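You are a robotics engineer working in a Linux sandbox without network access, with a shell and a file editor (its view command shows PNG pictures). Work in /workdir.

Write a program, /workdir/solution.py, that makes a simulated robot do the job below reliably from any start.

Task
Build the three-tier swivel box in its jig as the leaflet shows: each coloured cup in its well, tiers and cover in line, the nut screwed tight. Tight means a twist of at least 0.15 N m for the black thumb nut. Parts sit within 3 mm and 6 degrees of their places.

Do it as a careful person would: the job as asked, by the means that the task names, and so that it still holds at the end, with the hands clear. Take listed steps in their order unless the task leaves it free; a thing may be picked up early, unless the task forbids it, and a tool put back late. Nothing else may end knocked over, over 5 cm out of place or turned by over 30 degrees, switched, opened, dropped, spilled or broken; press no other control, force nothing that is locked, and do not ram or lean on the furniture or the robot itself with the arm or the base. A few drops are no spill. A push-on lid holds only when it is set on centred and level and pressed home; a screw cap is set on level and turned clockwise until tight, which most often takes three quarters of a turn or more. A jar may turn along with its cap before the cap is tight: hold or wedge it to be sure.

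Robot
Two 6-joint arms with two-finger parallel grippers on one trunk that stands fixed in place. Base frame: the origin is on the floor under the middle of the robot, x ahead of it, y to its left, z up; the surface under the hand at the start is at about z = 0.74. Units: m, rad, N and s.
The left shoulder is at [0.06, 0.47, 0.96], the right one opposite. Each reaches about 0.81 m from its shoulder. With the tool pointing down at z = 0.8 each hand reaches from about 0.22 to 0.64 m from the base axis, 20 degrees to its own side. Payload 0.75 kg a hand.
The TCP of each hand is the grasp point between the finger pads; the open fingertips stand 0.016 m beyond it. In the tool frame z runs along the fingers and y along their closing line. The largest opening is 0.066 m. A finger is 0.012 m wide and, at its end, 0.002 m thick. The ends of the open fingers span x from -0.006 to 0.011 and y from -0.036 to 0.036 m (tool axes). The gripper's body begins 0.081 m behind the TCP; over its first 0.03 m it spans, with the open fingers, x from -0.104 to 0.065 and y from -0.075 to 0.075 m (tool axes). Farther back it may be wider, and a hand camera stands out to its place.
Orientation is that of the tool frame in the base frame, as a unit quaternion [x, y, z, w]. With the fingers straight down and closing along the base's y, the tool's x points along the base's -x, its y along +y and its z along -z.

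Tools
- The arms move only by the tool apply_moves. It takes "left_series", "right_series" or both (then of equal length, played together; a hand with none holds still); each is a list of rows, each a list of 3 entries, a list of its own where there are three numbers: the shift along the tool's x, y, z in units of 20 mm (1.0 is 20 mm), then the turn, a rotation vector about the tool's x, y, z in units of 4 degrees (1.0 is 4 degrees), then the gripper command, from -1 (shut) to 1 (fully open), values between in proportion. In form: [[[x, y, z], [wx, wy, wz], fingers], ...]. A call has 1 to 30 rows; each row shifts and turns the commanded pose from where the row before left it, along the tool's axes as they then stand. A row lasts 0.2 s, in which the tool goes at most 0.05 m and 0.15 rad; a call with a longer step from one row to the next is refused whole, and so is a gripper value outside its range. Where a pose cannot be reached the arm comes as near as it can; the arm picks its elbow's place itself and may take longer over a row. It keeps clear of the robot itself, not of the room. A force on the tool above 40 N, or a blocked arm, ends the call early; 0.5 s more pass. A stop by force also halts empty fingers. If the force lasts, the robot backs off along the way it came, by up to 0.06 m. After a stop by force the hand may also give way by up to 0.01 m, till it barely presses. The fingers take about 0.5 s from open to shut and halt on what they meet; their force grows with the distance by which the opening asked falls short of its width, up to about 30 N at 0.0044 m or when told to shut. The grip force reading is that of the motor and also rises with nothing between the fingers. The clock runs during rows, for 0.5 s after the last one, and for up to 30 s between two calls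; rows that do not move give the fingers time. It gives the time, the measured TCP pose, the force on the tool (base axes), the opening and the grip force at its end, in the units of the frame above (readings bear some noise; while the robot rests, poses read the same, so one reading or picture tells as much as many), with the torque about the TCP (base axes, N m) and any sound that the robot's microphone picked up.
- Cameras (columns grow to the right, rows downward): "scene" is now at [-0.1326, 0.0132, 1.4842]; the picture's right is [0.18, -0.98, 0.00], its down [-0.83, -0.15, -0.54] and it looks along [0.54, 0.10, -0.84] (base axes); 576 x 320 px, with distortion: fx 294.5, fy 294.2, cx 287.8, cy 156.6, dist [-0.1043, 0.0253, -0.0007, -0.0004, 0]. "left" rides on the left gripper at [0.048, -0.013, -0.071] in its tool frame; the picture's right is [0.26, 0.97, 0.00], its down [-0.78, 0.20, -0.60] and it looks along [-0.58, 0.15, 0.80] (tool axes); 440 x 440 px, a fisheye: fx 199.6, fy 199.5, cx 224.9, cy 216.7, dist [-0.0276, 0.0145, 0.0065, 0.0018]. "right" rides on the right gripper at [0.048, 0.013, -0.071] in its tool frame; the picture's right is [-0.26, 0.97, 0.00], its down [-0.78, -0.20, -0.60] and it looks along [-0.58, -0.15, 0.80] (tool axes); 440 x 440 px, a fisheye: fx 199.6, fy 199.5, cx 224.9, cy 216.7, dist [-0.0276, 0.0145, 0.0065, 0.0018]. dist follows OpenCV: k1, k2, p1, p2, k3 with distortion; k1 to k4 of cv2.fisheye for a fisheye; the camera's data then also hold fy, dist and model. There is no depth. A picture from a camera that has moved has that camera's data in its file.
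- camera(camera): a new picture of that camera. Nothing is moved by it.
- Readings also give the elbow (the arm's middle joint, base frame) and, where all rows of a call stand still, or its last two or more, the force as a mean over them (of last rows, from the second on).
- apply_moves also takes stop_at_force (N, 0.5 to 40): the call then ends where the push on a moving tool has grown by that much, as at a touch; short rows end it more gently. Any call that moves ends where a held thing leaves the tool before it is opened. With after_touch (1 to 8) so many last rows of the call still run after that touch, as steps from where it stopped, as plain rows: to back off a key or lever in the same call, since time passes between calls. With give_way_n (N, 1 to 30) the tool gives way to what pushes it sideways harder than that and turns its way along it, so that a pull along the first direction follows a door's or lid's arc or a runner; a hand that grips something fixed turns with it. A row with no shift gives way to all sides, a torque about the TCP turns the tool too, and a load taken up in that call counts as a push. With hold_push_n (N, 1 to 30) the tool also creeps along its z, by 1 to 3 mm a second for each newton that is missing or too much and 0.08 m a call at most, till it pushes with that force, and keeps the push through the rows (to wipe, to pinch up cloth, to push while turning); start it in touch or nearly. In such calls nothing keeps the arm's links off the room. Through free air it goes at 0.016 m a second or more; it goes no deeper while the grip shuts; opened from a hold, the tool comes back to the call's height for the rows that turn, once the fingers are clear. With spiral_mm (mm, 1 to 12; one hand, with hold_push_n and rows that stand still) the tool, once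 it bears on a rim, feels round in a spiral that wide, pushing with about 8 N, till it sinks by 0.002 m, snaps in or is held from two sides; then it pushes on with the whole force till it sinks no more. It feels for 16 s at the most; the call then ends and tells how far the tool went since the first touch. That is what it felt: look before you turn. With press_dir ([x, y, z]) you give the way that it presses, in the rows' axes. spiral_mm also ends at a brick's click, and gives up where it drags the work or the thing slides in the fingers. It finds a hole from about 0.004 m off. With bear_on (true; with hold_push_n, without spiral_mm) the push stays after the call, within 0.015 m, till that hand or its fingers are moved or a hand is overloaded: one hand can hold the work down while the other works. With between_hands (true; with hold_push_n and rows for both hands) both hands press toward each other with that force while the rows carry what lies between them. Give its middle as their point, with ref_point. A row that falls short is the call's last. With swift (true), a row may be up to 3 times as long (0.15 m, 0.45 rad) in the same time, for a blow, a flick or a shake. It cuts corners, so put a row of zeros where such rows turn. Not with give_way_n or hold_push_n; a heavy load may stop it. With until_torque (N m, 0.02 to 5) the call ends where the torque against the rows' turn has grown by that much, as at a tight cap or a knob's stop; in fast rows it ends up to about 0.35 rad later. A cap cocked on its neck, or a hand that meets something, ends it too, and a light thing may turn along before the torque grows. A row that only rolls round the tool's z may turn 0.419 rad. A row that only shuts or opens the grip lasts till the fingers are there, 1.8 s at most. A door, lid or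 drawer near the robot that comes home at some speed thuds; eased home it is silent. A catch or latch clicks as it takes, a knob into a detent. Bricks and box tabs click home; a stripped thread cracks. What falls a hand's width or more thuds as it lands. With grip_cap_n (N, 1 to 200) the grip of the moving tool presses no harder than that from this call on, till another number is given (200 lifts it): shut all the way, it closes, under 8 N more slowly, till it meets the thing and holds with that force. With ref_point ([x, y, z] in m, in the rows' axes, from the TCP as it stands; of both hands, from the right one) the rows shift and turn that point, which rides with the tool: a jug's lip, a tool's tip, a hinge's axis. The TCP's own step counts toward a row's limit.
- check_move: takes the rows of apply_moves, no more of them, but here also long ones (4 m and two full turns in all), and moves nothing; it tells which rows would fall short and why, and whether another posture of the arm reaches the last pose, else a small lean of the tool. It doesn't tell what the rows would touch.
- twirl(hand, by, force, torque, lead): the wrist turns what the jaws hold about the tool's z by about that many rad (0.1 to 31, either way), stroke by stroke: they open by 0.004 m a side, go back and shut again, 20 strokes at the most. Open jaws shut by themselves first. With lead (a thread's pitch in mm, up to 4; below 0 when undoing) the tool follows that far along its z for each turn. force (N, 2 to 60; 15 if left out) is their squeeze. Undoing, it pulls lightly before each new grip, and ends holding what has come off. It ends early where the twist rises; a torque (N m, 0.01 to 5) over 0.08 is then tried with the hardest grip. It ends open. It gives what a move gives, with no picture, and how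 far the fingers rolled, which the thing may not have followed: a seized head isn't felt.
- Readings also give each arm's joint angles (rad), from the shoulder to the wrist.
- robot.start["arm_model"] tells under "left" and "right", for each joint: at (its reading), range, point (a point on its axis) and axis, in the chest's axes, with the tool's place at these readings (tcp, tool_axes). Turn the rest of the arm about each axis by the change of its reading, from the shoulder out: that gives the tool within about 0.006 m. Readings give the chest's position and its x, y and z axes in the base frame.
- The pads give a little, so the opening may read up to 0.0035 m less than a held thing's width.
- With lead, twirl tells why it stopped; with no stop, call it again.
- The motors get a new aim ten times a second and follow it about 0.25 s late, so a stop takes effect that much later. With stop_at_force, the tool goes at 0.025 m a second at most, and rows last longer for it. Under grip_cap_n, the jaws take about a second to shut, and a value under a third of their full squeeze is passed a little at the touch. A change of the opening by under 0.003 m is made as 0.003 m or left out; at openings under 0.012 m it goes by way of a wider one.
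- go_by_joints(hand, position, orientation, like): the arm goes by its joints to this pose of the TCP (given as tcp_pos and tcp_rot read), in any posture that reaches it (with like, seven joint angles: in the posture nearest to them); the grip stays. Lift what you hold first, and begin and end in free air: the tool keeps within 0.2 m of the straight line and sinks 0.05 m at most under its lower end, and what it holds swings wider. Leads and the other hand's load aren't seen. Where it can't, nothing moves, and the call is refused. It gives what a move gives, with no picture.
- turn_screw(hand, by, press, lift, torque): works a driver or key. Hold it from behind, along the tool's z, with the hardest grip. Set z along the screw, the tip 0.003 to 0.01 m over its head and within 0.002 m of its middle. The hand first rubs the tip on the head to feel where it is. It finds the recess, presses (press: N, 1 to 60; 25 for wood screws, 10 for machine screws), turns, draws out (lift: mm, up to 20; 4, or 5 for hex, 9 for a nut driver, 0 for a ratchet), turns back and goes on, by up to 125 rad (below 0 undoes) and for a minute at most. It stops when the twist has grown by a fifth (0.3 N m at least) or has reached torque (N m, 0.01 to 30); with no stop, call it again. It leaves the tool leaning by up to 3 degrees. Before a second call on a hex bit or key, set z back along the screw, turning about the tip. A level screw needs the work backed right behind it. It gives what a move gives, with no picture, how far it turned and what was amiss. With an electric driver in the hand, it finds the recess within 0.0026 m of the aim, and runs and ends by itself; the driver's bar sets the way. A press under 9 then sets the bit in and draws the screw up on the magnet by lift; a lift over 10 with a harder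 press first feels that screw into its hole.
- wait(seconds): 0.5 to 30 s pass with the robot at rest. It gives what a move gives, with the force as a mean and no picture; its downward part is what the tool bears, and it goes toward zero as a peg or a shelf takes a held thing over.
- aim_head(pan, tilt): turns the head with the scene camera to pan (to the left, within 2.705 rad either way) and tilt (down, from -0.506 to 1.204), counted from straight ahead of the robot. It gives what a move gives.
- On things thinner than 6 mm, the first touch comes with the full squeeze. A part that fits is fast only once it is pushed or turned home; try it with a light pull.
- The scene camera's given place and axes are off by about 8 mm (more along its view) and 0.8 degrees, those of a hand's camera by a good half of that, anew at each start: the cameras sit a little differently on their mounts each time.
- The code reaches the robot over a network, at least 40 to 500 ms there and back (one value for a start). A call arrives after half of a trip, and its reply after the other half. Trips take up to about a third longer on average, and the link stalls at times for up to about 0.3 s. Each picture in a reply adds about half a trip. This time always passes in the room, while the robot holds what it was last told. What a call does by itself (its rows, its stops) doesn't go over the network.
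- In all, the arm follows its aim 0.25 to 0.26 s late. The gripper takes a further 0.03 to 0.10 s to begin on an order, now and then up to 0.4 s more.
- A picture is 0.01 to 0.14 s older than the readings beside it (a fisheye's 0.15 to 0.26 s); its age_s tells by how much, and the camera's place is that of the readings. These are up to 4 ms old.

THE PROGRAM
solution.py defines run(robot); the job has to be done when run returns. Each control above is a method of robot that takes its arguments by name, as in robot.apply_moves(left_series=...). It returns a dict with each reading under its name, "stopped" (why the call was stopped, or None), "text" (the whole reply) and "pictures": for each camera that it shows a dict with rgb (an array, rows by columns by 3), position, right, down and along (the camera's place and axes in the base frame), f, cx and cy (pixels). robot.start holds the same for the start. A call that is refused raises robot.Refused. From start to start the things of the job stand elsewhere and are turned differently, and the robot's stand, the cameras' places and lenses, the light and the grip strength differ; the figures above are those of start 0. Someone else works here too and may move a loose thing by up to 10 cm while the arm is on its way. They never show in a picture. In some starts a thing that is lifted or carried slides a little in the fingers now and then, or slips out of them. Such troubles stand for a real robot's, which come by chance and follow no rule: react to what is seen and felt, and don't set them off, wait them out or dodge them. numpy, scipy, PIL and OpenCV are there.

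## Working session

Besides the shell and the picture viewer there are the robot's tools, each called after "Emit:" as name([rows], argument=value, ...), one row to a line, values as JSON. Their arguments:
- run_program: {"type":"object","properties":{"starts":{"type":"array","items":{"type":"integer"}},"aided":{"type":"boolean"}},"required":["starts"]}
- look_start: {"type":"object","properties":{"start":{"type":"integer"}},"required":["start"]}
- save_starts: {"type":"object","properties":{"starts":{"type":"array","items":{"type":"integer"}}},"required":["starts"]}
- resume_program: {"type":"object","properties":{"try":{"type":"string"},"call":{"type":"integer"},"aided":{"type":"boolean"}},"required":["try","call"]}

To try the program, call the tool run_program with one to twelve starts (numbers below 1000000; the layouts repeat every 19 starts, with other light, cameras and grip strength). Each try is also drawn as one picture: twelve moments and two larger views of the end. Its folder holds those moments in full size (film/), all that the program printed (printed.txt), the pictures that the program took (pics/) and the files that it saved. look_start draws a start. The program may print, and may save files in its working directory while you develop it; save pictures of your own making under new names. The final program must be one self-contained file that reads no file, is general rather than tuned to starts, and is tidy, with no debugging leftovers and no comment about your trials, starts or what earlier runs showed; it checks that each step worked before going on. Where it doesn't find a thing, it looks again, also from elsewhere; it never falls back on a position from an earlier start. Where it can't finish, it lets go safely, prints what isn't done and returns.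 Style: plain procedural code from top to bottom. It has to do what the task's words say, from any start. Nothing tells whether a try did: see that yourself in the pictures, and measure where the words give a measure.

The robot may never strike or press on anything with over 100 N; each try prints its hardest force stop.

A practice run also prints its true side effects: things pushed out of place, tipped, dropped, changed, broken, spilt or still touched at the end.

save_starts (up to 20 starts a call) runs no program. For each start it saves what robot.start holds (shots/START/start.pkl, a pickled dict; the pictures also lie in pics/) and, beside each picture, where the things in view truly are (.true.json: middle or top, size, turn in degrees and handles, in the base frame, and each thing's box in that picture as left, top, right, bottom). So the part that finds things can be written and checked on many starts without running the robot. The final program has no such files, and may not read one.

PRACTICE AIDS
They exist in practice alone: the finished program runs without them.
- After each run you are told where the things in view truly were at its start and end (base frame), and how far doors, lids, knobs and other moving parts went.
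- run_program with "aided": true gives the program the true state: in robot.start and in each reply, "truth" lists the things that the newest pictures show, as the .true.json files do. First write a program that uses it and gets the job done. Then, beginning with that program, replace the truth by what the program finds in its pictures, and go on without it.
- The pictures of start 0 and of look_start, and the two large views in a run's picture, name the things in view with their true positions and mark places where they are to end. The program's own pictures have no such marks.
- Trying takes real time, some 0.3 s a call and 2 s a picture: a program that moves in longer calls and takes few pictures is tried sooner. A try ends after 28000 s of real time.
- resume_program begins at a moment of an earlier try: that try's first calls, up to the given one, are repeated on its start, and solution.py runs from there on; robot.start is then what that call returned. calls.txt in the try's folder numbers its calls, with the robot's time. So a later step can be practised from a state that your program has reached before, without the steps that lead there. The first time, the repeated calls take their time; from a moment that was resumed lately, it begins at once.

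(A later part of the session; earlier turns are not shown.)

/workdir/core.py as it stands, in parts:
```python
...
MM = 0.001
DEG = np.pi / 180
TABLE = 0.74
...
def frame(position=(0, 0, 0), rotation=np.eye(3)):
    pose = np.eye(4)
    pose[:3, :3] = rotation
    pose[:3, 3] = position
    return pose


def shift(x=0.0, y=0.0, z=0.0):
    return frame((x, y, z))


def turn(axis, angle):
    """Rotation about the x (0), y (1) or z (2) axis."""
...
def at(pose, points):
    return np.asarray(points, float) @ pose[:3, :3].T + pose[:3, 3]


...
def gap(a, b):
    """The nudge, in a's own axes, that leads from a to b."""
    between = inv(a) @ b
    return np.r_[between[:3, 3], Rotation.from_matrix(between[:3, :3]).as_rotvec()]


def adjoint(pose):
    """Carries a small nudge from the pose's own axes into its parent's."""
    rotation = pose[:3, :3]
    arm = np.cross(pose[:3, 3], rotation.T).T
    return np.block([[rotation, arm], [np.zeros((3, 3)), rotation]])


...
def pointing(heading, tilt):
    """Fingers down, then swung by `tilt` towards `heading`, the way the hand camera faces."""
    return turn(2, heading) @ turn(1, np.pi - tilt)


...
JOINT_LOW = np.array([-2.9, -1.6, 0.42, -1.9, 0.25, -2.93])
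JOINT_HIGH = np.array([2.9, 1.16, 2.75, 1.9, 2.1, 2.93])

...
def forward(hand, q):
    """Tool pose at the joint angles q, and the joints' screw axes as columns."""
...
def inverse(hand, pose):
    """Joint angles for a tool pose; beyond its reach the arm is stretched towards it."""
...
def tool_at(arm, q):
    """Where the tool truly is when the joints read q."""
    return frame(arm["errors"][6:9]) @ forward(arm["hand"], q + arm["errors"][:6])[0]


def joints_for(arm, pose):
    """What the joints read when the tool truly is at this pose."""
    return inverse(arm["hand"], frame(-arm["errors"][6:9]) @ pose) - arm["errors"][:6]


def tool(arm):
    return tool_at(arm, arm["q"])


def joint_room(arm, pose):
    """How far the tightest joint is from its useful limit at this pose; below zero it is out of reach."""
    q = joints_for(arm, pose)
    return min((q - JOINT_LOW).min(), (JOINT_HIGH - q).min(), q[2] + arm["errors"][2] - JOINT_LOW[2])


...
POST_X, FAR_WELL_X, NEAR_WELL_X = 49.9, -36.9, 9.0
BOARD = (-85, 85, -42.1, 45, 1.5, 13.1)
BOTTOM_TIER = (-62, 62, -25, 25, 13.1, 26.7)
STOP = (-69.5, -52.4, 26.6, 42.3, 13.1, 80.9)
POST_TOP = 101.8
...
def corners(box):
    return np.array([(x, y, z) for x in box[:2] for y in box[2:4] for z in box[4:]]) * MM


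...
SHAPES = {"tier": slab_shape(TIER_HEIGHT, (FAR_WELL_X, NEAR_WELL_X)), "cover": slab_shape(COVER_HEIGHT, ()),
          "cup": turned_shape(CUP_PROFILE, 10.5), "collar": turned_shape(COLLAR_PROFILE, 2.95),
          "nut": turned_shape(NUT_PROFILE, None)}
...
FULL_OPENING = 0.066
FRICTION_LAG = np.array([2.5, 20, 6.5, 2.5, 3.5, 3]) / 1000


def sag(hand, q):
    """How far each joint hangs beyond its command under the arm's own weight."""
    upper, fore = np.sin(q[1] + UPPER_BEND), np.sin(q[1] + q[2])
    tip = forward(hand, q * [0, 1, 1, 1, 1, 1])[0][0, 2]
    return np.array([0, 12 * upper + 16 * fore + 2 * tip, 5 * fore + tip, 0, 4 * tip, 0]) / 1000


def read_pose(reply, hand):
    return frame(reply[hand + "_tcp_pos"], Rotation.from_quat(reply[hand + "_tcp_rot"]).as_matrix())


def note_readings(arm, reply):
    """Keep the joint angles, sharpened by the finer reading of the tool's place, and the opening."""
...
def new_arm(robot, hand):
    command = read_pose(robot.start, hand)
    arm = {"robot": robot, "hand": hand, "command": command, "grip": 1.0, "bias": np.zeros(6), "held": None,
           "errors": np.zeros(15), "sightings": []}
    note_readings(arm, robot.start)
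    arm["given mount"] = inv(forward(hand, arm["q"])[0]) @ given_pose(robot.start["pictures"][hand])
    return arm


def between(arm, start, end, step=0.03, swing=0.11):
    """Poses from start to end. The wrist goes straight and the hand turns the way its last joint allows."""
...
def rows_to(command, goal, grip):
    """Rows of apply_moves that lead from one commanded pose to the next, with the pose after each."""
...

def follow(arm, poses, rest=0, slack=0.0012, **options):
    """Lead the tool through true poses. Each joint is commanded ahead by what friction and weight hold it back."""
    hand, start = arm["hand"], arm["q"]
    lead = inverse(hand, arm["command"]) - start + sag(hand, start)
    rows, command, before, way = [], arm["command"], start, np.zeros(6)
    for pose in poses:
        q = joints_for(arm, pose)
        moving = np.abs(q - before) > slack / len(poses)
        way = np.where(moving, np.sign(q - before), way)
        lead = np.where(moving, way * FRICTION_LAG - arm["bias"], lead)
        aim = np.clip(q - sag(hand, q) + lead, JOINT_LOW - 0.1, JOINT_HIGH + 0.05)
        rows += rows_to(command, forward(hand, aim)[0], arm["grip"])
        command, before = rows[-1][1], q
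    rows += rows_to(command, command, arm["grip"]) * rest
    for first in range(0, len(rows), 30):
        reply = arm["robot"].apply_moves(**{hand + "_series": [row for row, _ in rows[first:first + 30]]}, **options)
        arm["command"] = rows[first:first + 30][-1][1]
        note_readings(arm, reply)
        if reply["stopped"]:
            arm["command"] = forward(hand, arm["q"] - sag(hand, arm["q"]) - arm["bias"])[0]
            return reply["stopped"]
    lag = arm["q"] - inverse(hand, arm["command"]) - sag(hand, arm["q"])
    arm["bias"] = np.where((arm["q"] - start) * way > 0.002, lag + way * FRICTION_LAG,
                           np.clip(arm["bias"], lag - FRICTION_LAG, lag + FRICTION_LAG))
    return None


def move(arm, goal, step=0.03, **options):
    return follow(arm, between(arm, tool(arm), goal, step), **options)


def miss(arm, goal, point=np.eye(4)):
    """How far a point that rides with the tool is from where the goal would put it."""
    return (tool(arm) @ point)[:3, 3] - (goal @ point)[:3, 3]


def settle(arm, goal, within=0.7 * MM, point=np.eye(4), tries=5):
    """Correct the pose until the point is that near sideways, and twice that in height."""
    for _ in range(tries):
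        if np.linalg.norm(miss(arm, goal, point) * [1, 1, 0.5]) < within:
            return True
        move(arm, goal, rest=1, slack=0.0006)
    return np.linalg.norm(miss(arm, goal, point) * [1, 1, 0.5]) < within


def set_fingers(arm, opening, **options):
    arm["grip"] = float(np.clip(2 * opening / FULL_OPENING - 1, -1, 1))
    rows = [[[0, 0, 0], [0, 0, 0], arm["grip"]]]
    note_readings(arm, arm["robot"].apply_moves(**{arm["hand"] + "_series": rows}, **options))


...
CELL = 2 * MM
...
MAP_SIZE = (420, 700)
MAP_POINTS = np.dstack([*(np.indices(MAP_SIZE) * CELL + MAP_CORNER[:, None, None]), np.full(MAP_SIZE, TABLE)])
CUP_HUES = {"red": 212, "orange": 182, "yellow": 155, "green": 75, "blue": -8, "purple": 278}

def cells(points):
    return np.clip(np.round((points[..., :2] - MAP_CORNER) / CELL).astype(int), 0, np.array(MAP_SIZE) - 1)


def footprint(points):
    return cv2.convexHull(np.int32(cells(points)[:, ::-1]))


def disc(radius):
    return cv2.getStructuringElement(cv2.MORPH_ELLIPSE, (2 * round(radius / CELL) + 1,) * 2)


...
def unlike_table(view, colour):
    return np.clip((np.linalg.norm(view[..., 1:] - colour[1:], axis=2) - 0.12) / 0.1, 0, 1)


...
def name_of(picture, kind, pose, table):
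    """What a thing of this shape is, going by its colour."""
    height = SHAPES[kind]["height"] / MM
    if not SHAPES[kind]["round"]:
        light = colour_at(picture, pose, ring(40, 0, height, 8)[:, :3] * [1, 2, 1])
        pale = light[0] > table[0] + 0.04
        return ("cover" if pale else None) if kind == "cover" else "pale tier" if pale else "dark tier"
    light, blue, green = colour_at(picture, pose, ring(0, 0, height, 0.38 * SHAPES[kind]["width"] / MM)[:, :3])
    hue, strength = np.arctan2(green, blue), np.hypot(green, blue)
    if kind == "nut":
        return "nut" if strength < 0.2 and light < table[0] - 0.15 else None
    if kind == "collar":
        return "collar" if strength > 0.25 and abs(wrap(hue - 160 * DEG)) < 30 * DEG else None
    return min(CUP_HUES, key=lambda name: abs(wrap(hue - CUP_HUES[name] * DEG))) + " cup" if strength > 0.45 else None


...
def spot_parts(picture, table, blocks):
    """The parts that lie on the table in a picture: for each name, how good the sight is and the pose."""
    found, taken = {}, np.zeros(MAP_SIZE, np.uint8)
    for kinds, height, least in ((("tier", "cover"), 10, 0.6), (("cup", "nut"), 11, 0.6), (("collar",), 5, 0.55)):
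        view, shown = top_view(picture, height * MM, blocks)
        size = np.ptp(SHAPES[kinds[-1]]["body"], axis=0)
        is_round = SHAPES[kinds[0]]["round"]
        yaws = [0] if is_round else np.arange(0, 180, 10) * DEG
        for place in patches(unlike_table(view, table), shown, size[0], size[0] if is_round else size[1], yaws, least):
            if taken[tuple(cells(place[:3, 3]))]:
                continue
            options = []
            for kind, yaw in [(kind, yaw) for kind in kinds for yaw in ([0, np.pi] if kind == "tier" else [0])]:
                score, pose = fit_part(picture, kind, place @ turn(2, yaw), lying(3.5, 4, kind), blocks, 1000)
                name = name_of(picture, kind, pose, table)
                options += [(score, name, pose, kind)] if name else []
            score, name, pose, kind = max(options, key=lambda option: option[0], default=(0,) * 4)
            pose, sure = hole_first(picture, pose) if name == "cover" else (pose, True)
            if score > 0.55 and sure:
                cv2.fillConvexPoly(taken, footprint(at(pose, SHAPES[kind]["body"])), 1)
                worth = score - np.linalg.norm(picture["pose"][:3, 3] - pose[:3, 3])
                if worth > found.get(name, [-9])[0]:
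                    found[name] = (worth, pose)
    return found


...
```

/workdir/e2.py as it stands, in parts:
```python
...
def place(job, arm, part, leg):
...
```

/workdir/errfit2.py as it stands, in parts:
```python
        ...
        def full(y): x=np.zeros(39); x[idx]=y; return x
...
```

View /workdir/v/a.png

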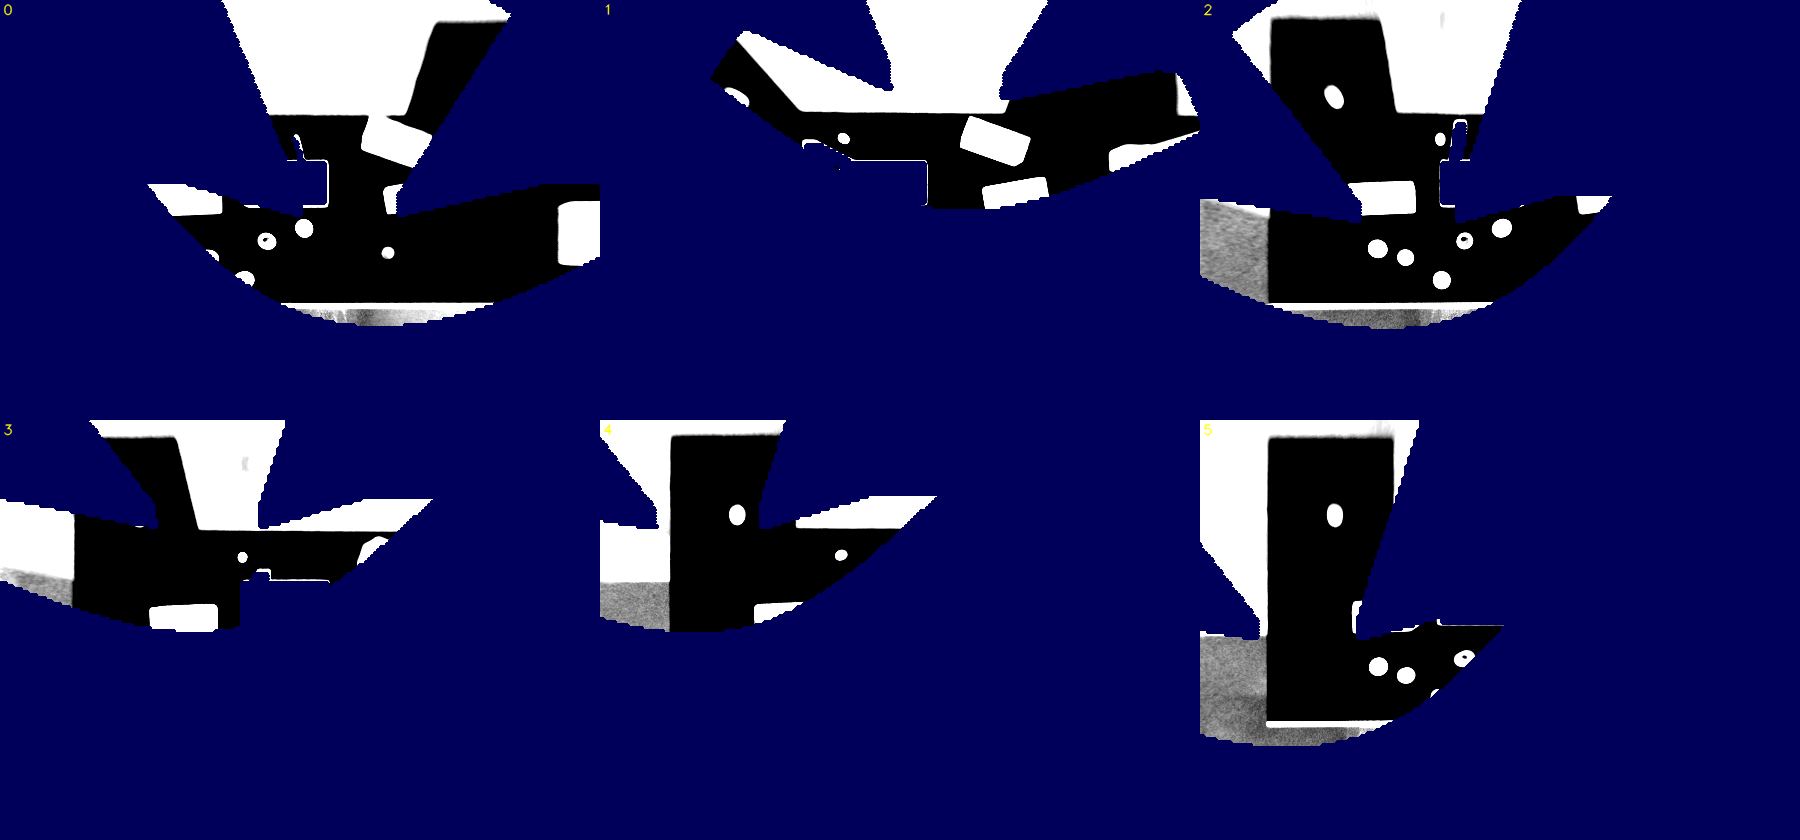

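```bash
cd /workdir; python - <<'EOF'
s=open('src/p6_find.py').read()
s=s.replace('"red": 212, "orange": 182, "yellow": 155, "green": 75, "blue": -8, "purple": 278','"red": 209, "orange": 186, "yellow": 160, "green": 75, "blue": -9, "purple": 277')
s=s.replace("axis=2) - 0.12) / 0.1, 0, 1)","axis=2) - 0.08) / 0.06, 0, 1)")
s=s.replace('+ " cup" if strength > 0.45 else None','+ " cup" if strength > 0.25 else None')
s=s.replace('if score > 0.55 and sure:','if score > (0.58 if is_round else 0.66) and sure:')
open('src/p6_find.py','w').write(s)

s=open('src/p1_frames.py').read()
s=s.replace("JOINT_HIGH = np.array([2.9, 1.16,","JOINT_HIGH = np.array([2.9, 1.2,")
open('src/p1_frames.py','w').write(s)

s=open('src/p4_move.py').read()
s=s.replace("FRICTION_LAG = np.array([2.5, 20, 6.5, 2.5, 3.5, 3]) / 1000\n","")
s=s.replace('''def read_pose(reply''','''def friction(hand, q):
    """How far each joint trails its command while it moves."""
    return np.array([2.5, 7.5 + 550 * sag(hand, q)[1], 7, 2.5, 3.5, 3]) / 1000


def read_pose(reply''')
s=s.replace('''"bias": np.zeros(6), "held": None,
           "errors"''','''"bias": np.zeros(6), "way": np.zeros(6),
           "held": None, "parked": False, "errors"''')
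a=s.index("def follow("); b=s.index("def move(")
s=s[:a]+'''def send(arm, rows, **options):
    """Run rows and take note of the readings; gives the reply."""
    reply = arm["robot"].apply_moves(**{arm["hand"] + "_series": rows}, **options)
    note_readings(arm, reply)
    if "commanded pose is now the measured" in reply["text"]:
        arm["command"] = read_pose(reply, arm["hand"])
    return reply


def follow(arm, poses, rest=0, slack=0.0012, free=True, **options):
    """Lead the tool through true poses. Each joint is commanded ahead by what friction and weight hold it back.

    What is left over at the end of a move through free air is learnt for the next. Gives why it stopped, if it did.
    """
    hand, start = arm["hand"], arm["q"]
    lead = inverse(hand, arm["command"]) - start + sag(hand, start)
    rows, command, before, way = [], arm["command"], start, np.zeros(6)
    for pose in poses:
        q = joints_for(arm, pose)
        moving = np.abs(q - before) > slack / len(poses)
        way = np.where(moving, np.sign(q - before), way)
        lead = np.where(moving, way * friction(hand, q) - arm["bias"], lead)
        aim = np.clip(q - sag(hand, q) + lead, JOINT_LOW - 0.1, JOINT_HIGH + 0.02)
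        rows += rows_to(command, forward(hand, aim)[0], arm["grip"])
        command, before = rows[-1][1], q
    rows += rows_to(command, command, arm["grip"]) * rest
    arm["way"] = np.where(way, way, arm["way"])
    for first in range(0, len(rows), 30):
        arm["command"] = rows[first:first + 30][-1][1]
        reply = send(arm, [row for row, _ in rows[first:first + 30]], **options)
        if reply["stopped"]:
            return reply["stopped"]
    if free:
        lag, band = arm["q"] - inverse(hand, arm["command"]) - sag(hand, arm["q"]), friction(hand, arm["q"])
        bias = np.where((arm["q"] - start) * way > 0.002, lag + way * band, arm["bias"].clip(lag - band, lag + band))
        arm["bias"] = bias.clip(-0.02, 0.02)
    return None


'''+s[b:]
a=s.index("def settle("); b=s.index("def set_fingers(")
s=s[:a]+'''def settle(arm, goal, within, point=np.eye(4), tries=6):
    """Bring the point that near sideways. The shoulder and elbow have much play, so they are never turned back."""
    weights = 1 / np.r_[0.2 * MM, 0.2 * MM, 2 * MM, np.full(3, 0.4 * DEG)]
    for _ in range(tries):
        pose = tool(arm)
        wanted = np.r_[-miss(arm, goal, point), pose[:3, :3] @ gap(pose, goal)[3:]]
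        if np.hypot(*wanted[:2]) < within and wanted[2] > -2.5 * within and np.linalg.norm(wanted[3:]) < 1.2 * DEG:
            return True
        screws = forward(arm["hand"], arm["q"] + arm["errors"][:6])[1]
        slopes = adjoint(frame(arm["errors"][6:9] - (pose @ point)[:3, 3])) @ screws * weights[:, None]
        stiffness = np.full(6, 1 / 0.02 ** 2)
        for _ in range(3):
            step = np.linalg.solve(slopes.T @ slopes + np.diag(stiffness), slopes.T @ (weights * wanted))
            stiffness[1:3] = np.where(step * arm["way"] < 0, 1e12, stiffness)[1:3]
        follow(arm, [tool_at(arm, arm["q"] + step)], rest=1, slack=0.0005)
    return np.hypot(*miss(arm, goal, point)[:2]) < within


def set_fingers(arm, opening, **options):
    arm["grip"] = float(np.clip(2 * opening / FULL_OPENING - 1, -1, 1))
    send(arm, [[[0, 0, 0], [0, 0, 0], arm["grip"]]], **options)
'''
open('src/p4_move.py','w').write(s)
EOF
cat > src/p7_plan.py <<'EOF'
# ---------------------------------------------------------------- planning

MARGINS = (2 * MM, 4 * MM, 7 * MM, 12 * MM)
PAD = np.array([2.8, 0, 13]) * MM
TIPS_ABOVE_FOOT = {"cup": 6.0, "tier": 8.0, "cover": 3.0, "collar": 1.5, "nut": 6.0}
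POST = (POST_X - 3, POST_X + 3, -3, 3, 0, POST_TOP)


def cloud(sections, step):
    """Points that fill a body given by rectangular sections (z, x from, x to, y from, y to)."""
    sections, points = np.array(sections, float), []
    spaced = lambda low, high: np.linspace(low, high, int(np.ceil((high - low) / step)) + 1)
    for z in spaced(sections[0, 0], sections[-1, 0]):
        x0, x1, y0, y1 = [np.interp(z, sections[:, 0], column) for column in sections.T[1:]]
        points += [(x, y, z) for x in spaced(x0, x1) for y in spaced(y0, y1)]
    return np.array(points) * MM


FINGER_CLOUD = cloud([(-80, -25, 23, 5, 30), (-45, -25, 23, 6, 28), (-32, -20, 18, 5, 24), (16, -2.5, 8.5, 0, 2.5)], 7)
BODY_CLOUD = np.vstack([cloud([(back, *sides), (front, *sides)], 10) for back, front, sides in (
    (-111, -81, (-32, 24, -75, 75)), (-120, -100, (-108, -32, -26, 26)), (-100, -69, (24, 66, -24, 24)))])


def hand_cloud(opening):
    finger = FINGER_CLOUD + [0, opening / 2, 0]
    return np.vstack([finger, finger * [1, -1, 1], BODY_CLOUD])


def part_cloud(kind):
    low, high = SHAPES[kind]["body"].min(0) / MM, SHAPES[kind]["body"].max(0) / MM
    return cloud([(z, low[0], high[0], low[1], high[1]) for z in (0, high[2])], 8)


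def robot_heights(x, y):
    """The robot's own deck and arm bases, which overhang the near edge of the table."""
    return np.where((x < 0.175) & (np.abs(np.abs(y) - 0.47) < 0.12), 0.94, np.where(x < 0.185, 0.862, 0))


def ground_heights(job):
    """Heights of what is no part of the job. Whatever isn't seen to be table counts as tall, the leaflet as a slope."""
    unknown = cv2.morphologyEx(np.uint8(~job["table"]), cv2.MORPH_OPEN, disc(12 * MM))
    x, y = MAP_POINTS[..., 0], MAP_POINTS[..., 1]
    behind = x > job["jig"][0, 3] + 0.08
    depth = cv2.distanceTransform(unknown, cv2.DIST_L2, 3) * CELL
    heights = TABLE + unknown * np.where(behind, np.minimum(0.02 + 2.6 * depth, 0.3), np.minimum(4 * depth, 0.11))
    return np.float32(np.maximum(heights, robot_heights(x + 0.01, y)))


def height_maps(job, without=None):
    """Heights of everything on the table, grown sideways by each of the margins."""
    bodies = [at(job["jig"], corners(box)) for box in (BOARD, BOTTOM_TIER, STOP, POST)]
    bodies += [at(part["pose"], SHAPES[part["kind"]]["body"]) for part in job["parts"].values()
               if part is not without and part["pose"] is not None]
    heights = np.full(MAP_SIZE, TABLE, np.float32)
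    for body in sorted(bodies, key=lambda body: body[:, 2].max()):
        cv2.fillConvexPoly(heights, footprint(body), float(body[:, 2].max()))
    heights = np.maximum(heights, job["ground"])
    return [cv2.dilate(heights, disc(margin)) for margin in MARGINS]


def lift_needed(heights, points):
    return (heights[tuple(cells(points).T)] - points[:, 2]).max()


def open_for(kind):
    return min(FULL_OPENING, SHAPES[kind]["width"] + 16 * MM)


def grasp_pose(kind, along, heading, tilt):
    """The tool's pose in a part's frame, with the lowest corner of the fingertips at its set height."""
    height = (TIPS_ABOVE_FOOT[kind] + 3 * np.cos(tilt) + 5 * abs(np.sin(tilt))) * MM
    return shift(along, 0, height) @ pointing(heading, tilt) @ frame(-PAD)


def grasps(kind, final):
    """The ways to hold a part, each with a cost. What slides down the post is held at its hole, or it would jam."""
    if SHAPES[kind]["round"]:
        return [((tilt / 25) ** 2, grasp_pose(kind, 0, 0, tilt * DEG)) for tilt in range(-24, 50, 8)]
    alongs, tilts = ([POST_X - 1], range(-48, 55, 6)) if final else ([-25, 0, 25], range(-15, 50, 15))
    return [((tilt / 30) ** 2 + 0.5 * (tilt < 0) + abs(along) / 100, grasp_pose(kind, along * MM, heading, tilt * DEG))
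            for along in alongs for heading in (0, np.pi) for tilt in tilts]


def pose_cost(arm, maps, pose, points, rise):
    """What it costs to have the tool at this pose and to go straight up from it; infinite if it can't."""
    room = joint_room(arm, pose)
    if room > 0.025:
        room = min(room, joint_room(arm, shift(z=rise) @ pose))
    if room <= 0.025:
        return np.inf
    q = joints_for(arm, pose)
    x, y, z = at(forward(arm["hand"], q)[0], points).T
    if (robot_heights(x - 0.004, y) > z).any():
        return np.inf
    points = at(pose, points)
    points[:, 2] -= np.clip((points[:, 2] - points[:, 2].min()) * 0.3, 0, 6 * MM)
    for heights, cost in zip(maps[::-1], (0, 0.4, 1.5, 5)):
        if lift_needed(heights, points) <= 0:
            return cost + 8 * max(0, 0.2 - room) + 10 * max(0, 1.1 - q[2]) ** 2 + 0.15 * abs(q[5])
    return np.inf


def cheapest(options):
    return min(options, key=lambda option: option[0], default=(np.inf, None))


def yaws_of(kind, pose):
    """A round part may be thought of as turned any way."""
    return [pose @ turn(2, yaw) for yaw in (np.arange(0, 360, 15) * DEG if SHAPES[kind]["round"] else [0])]


def ways_at(job, maps, options, poses, opening, rise):
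    """For each hand and grasp, the cost of holding a part at the best of these poses, and that pose."""
    points = hand_cloud(opening)
    return {(hand, index): cheapest((pose_cost(arm, maps, pose @ grasp, points, rise), pose) for pose in poses)
            for hand, arm in job["arms"].items() for index, (_, grasp) in enumerate(options)}


def best_leg(options, picks, places, care):
    return cheapest((options[index][0] + picks[hand, index][0] + care * places[hand, index][0],
                     {"hand": hand, "grasp": options[index][1], "from": picks[hand, index][1],
                      "to": places[hand, index][1]}) for hand, index in picks)


def free_spots(job, maps, kind):
    """Clear places on the table, nearest to where both hands reach."""
    radius = np.linalg.norm(SHAPES[kind]["body"][:, :2], axis=1).max()
    clear = cv2.distanceTransform(np.uint8((maps[0] < TABLE + MM) & job["table"]), cv2.DIST_L2, 3) * CELL
    x, y = MAP_POINTS[..., 0], MAP_POINTS[..., 1]
    far = np.hypot(x - 0.06, np.abs(y) + 0.47) - 1.5 * np.minimum(clear - radius, 0.04) + 3 * (0.31 - x).clip(0)
    far[clear < min(radius + 0.02, 0.045)] = np.inf
    spots = []
    while len(spots) < 10 and np.isfinite(far.min()):
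        cell = np.unravel_index(far.argmin(), MAP_SIZE)
        spots.append(frame(MAP_POINTS[cell]))
        far[np.hypot(x - x[cell], y - y[cell]) < 0.06] = np.inf
    return spots


def plan(job, part, goal, rise):
    """The next carry for a part: straight to its goal, or first to a spot from which that works better."""
    kind, maps = part["kind"], height_maps(job, part)
    final, staging, wide = grasps(kind, True), grasps(kind, False), open_for(kind)
    starts, care = yaws_of(kind, part["pose"]), 1 if kind == "cup" else 2
    places = ways_at(job, maps, final, yaws_of(kind, goal), SHAPES[kind]["width"] + 8 * MM, rise)
    cost, leg = best_leg(final, ways_at(job, maps, final, starts, wide, 0.05), places, care)
    leg = dict(leg, final=True)
    least = 3 + min(final[index][0] + care * place[0] for (_, index), place in places.items())
    picks = ways_at(job, maps, staging, starts, wide, 0.05) if cost > least + 1 else None
    for spot in free_spots(job, maps, kind) if picks else []:
        poses = [spot @ turn(2, yaw) for yaw in np.arange(0, 360, 30) * DEG]
        roomy = [pose for pose in poses if lift_needed(maps[-1], at(pose, part_cloud(kind))) < MM
                 and job["table"][tuple(cells(at(pose, part_cloud(kind))).T)].all()]
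        for choices in [roomy] if SHAPES[kind]["round"] else [[pose] for pose in roomy]:
            onward = 3 + best_leg(final, ways_at(job, maps, final, choices, wide, 0.05), places, care)[0]
            if onward < cost - 0.3:
                first_cost, first = best_leg(staging, picks, ways_at(job, maps, staging, choices, wide, 0.05), 1)
                if onward + 0.5 * first_cost < cost:
                    cost, leg = onward + 0.5 * first_cost, dict(first, final=False)
    return dict(leg, cost=cost) if np.isfinite(cost) else None


def travel(job, arm, goal, step=0.025):
    """Rise, go over at the least height that clears everything, and come straight down to the goal."""
    heights, start, part = height_maps(job, arm["held"])[-1], tool(arm), arm["held"]
    points = hand_cloud(arm["opening"])
    if part:
        points = np.vstack([points, at(part["in hand"], part_cloud(part["kind"]))])
    path = [start] + between(arm, start, goal, 0.01, 0.06)
    levels = np.array([pose[2, 3] + max(0, lift_needed(heights, at(pose, points)) + 0.014) for pose in path])
    levels[-1] = max(levels[-1], goal[2, 3] + 0.006)
    steps = np.abs(np.subtract.outer(np.arange(len(path)), np.arange(len(path))))
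    levels = (levels - 0.006 * np.maximum(steps - 2, 0)).max(1)
    marks = [shift(z=level - pose[2, 3]) @ pose for level, pose in zip(levels, path)]
    marks = [start] + marks[:-1:2] + [marks[-1], goal]
    poses = [pose for a, b in zip(marks, marks[1:]) if np.abs(a - b).max() > MM
             for pose in between(arm, a, b, step, 0.13)]
    arm["parked"] = False
    return follow(arm, poses, rest=2)
EOF
cat src/p[1-7]*.py > core.py; python t1.py 2>&1 | sed 's/np.float64//g' | cut -c1-190
```

```text
0 [((0.82), [0.003, -0.019], -90), ((0.67), [0.007, -0.019], 90), ((0.55), [-0.112, -0.637], -1), ((0.51), [0.049, -0.592], -96)] 1.0555331707000732
   r 1.2s ['nut:0.62 1', 'green cup:0.54 2', 'purple cup:0.59 2', 'orange cup:0.38 2', 'red cup:0.27 2', 'collar:0.58 1']
   r 1.0s ['dark tier:0.59 1/-0', 'orange cup:0.63 1', 'red cup:0.62 1']
   r 1.0s ['dark tier:0.60 3/-0', 'red cup:0.37 5']
   r 1.3s ['cover:0.59 2/-0', 'dark tier:0.51 2/-1', 'green cup:0.35 2', 'collar:0.40 1']
   l 1.4s ['pale tier:0.54 1/0', 'purple cup:0.49 1', 'green cup:0.31 1', 'blue cup:0.40 2', 'orange cup:0.19 2', 'yellow cup:0.30 4', 'collar:0.52 1']
   l 1.0s ['pale tier:0.56 2/0', 'red cup:0.25 5']
   l 0.8s ['pale tier:0.58 5/0']
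   l 0.7s ['blue cup:0.58 3', 'yellow cup:0.59 5']
{'right': array([5.0768, 0.1836, 0.0142], dtype=float32), 'left': array([5.1361, 0.1703, 0.0238], dtype=float32)}
4 [((0.75), [-0.004, 0.005], -90), ((0.59), [-0.001, 0.005], 90), ((0.5), [-0.04, 0.23], 92), ((0.47), [-0.039, 0.204], -89)] 0.8972606658935547
   r 1.0s ['nut:0.62 3', 'red cup:0.62 2', 'blue cup:0.58 2']
   r 0.9s ['dark tier:0.60 1/0', 'collar:0.46 129']
   r 1.0s ['dark tier:0.55 4/0', 'cover:0.65 4/-0']
   r 1.3s ['nut:0.62 4', 'red cup:0.37 7']
   l 1.1s ['pale tier:0.54 3/0', 'purple cup:0.60 3', 'yellow cup:0.62 3', 'blue cup:0.52 3', 'orange cup:0.46 4', 'red cup:0.36 3', 'green cup:0.18 3', 'collar:0.34 130']
   l 0.7s ['collar:0.54 128']
   l 1.0s ['green cup:0.36 8', 'collar:0.49 130']
   l 1.0s ['purple cup:0.40 6', 'orange cup:0.58 6', 'green cup:0.19 11']
{'right': array([5.0462, 0.1947, 0.0226], dtype=float32), 'left': array([5.0534, 0.205 , 0.0267], dtype=float32)}
7 [((0.72), [0.014, -0.005], -90), ((0.55), [0.056, -0.57], -90), ((0.54), [0.094, -0.563], 90), ((0.53), [0.015, -0.006], 92)] 0.9680237770080566
   r 1.3s ['cover:0.49 1/-1', 'nut:0.61 1', 'blue cup:0.62 1', 'purple cup:0.39 0', 'orange cup:0.58 1', 'collar:0.60 1']
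   r 1.0s ['dark tier:0.53 0/0', 'green cup:0.51 0', 'orange cup:0.63 1']
   r 1.0s ['dark tier:0.57 2/0']
   r 1.1s ['cover:0.60 2/-1', 'nut:0.52 1', 'blue cup:0.36 2']
   l 1.2s ['pale tier:0.43 3/0', 'nut:0.26 2', 'purple cup:0.61 3', 'yellow cup:0.56 3', 'blue cup:0.37 3', 'red cup:0.25 3', 'collar:0.44 3']
   l 0.9s ['pale tier:0.55 2/0', 'green cup:0.41 2']
   l 0.8s ['pale tier:0.56 5/0']
   l 1.0s ['pale tier:0.44 7/1', 'red cup:0.52 6', 'purple cup:0.29 7', 'yellow cup:0.57 6']
{'right': array([5.0069, 0.1856, 0.0139], dtype=float32), 'left': array([4.8317, 0.1629, 0.0138], dtype=float32)}
```

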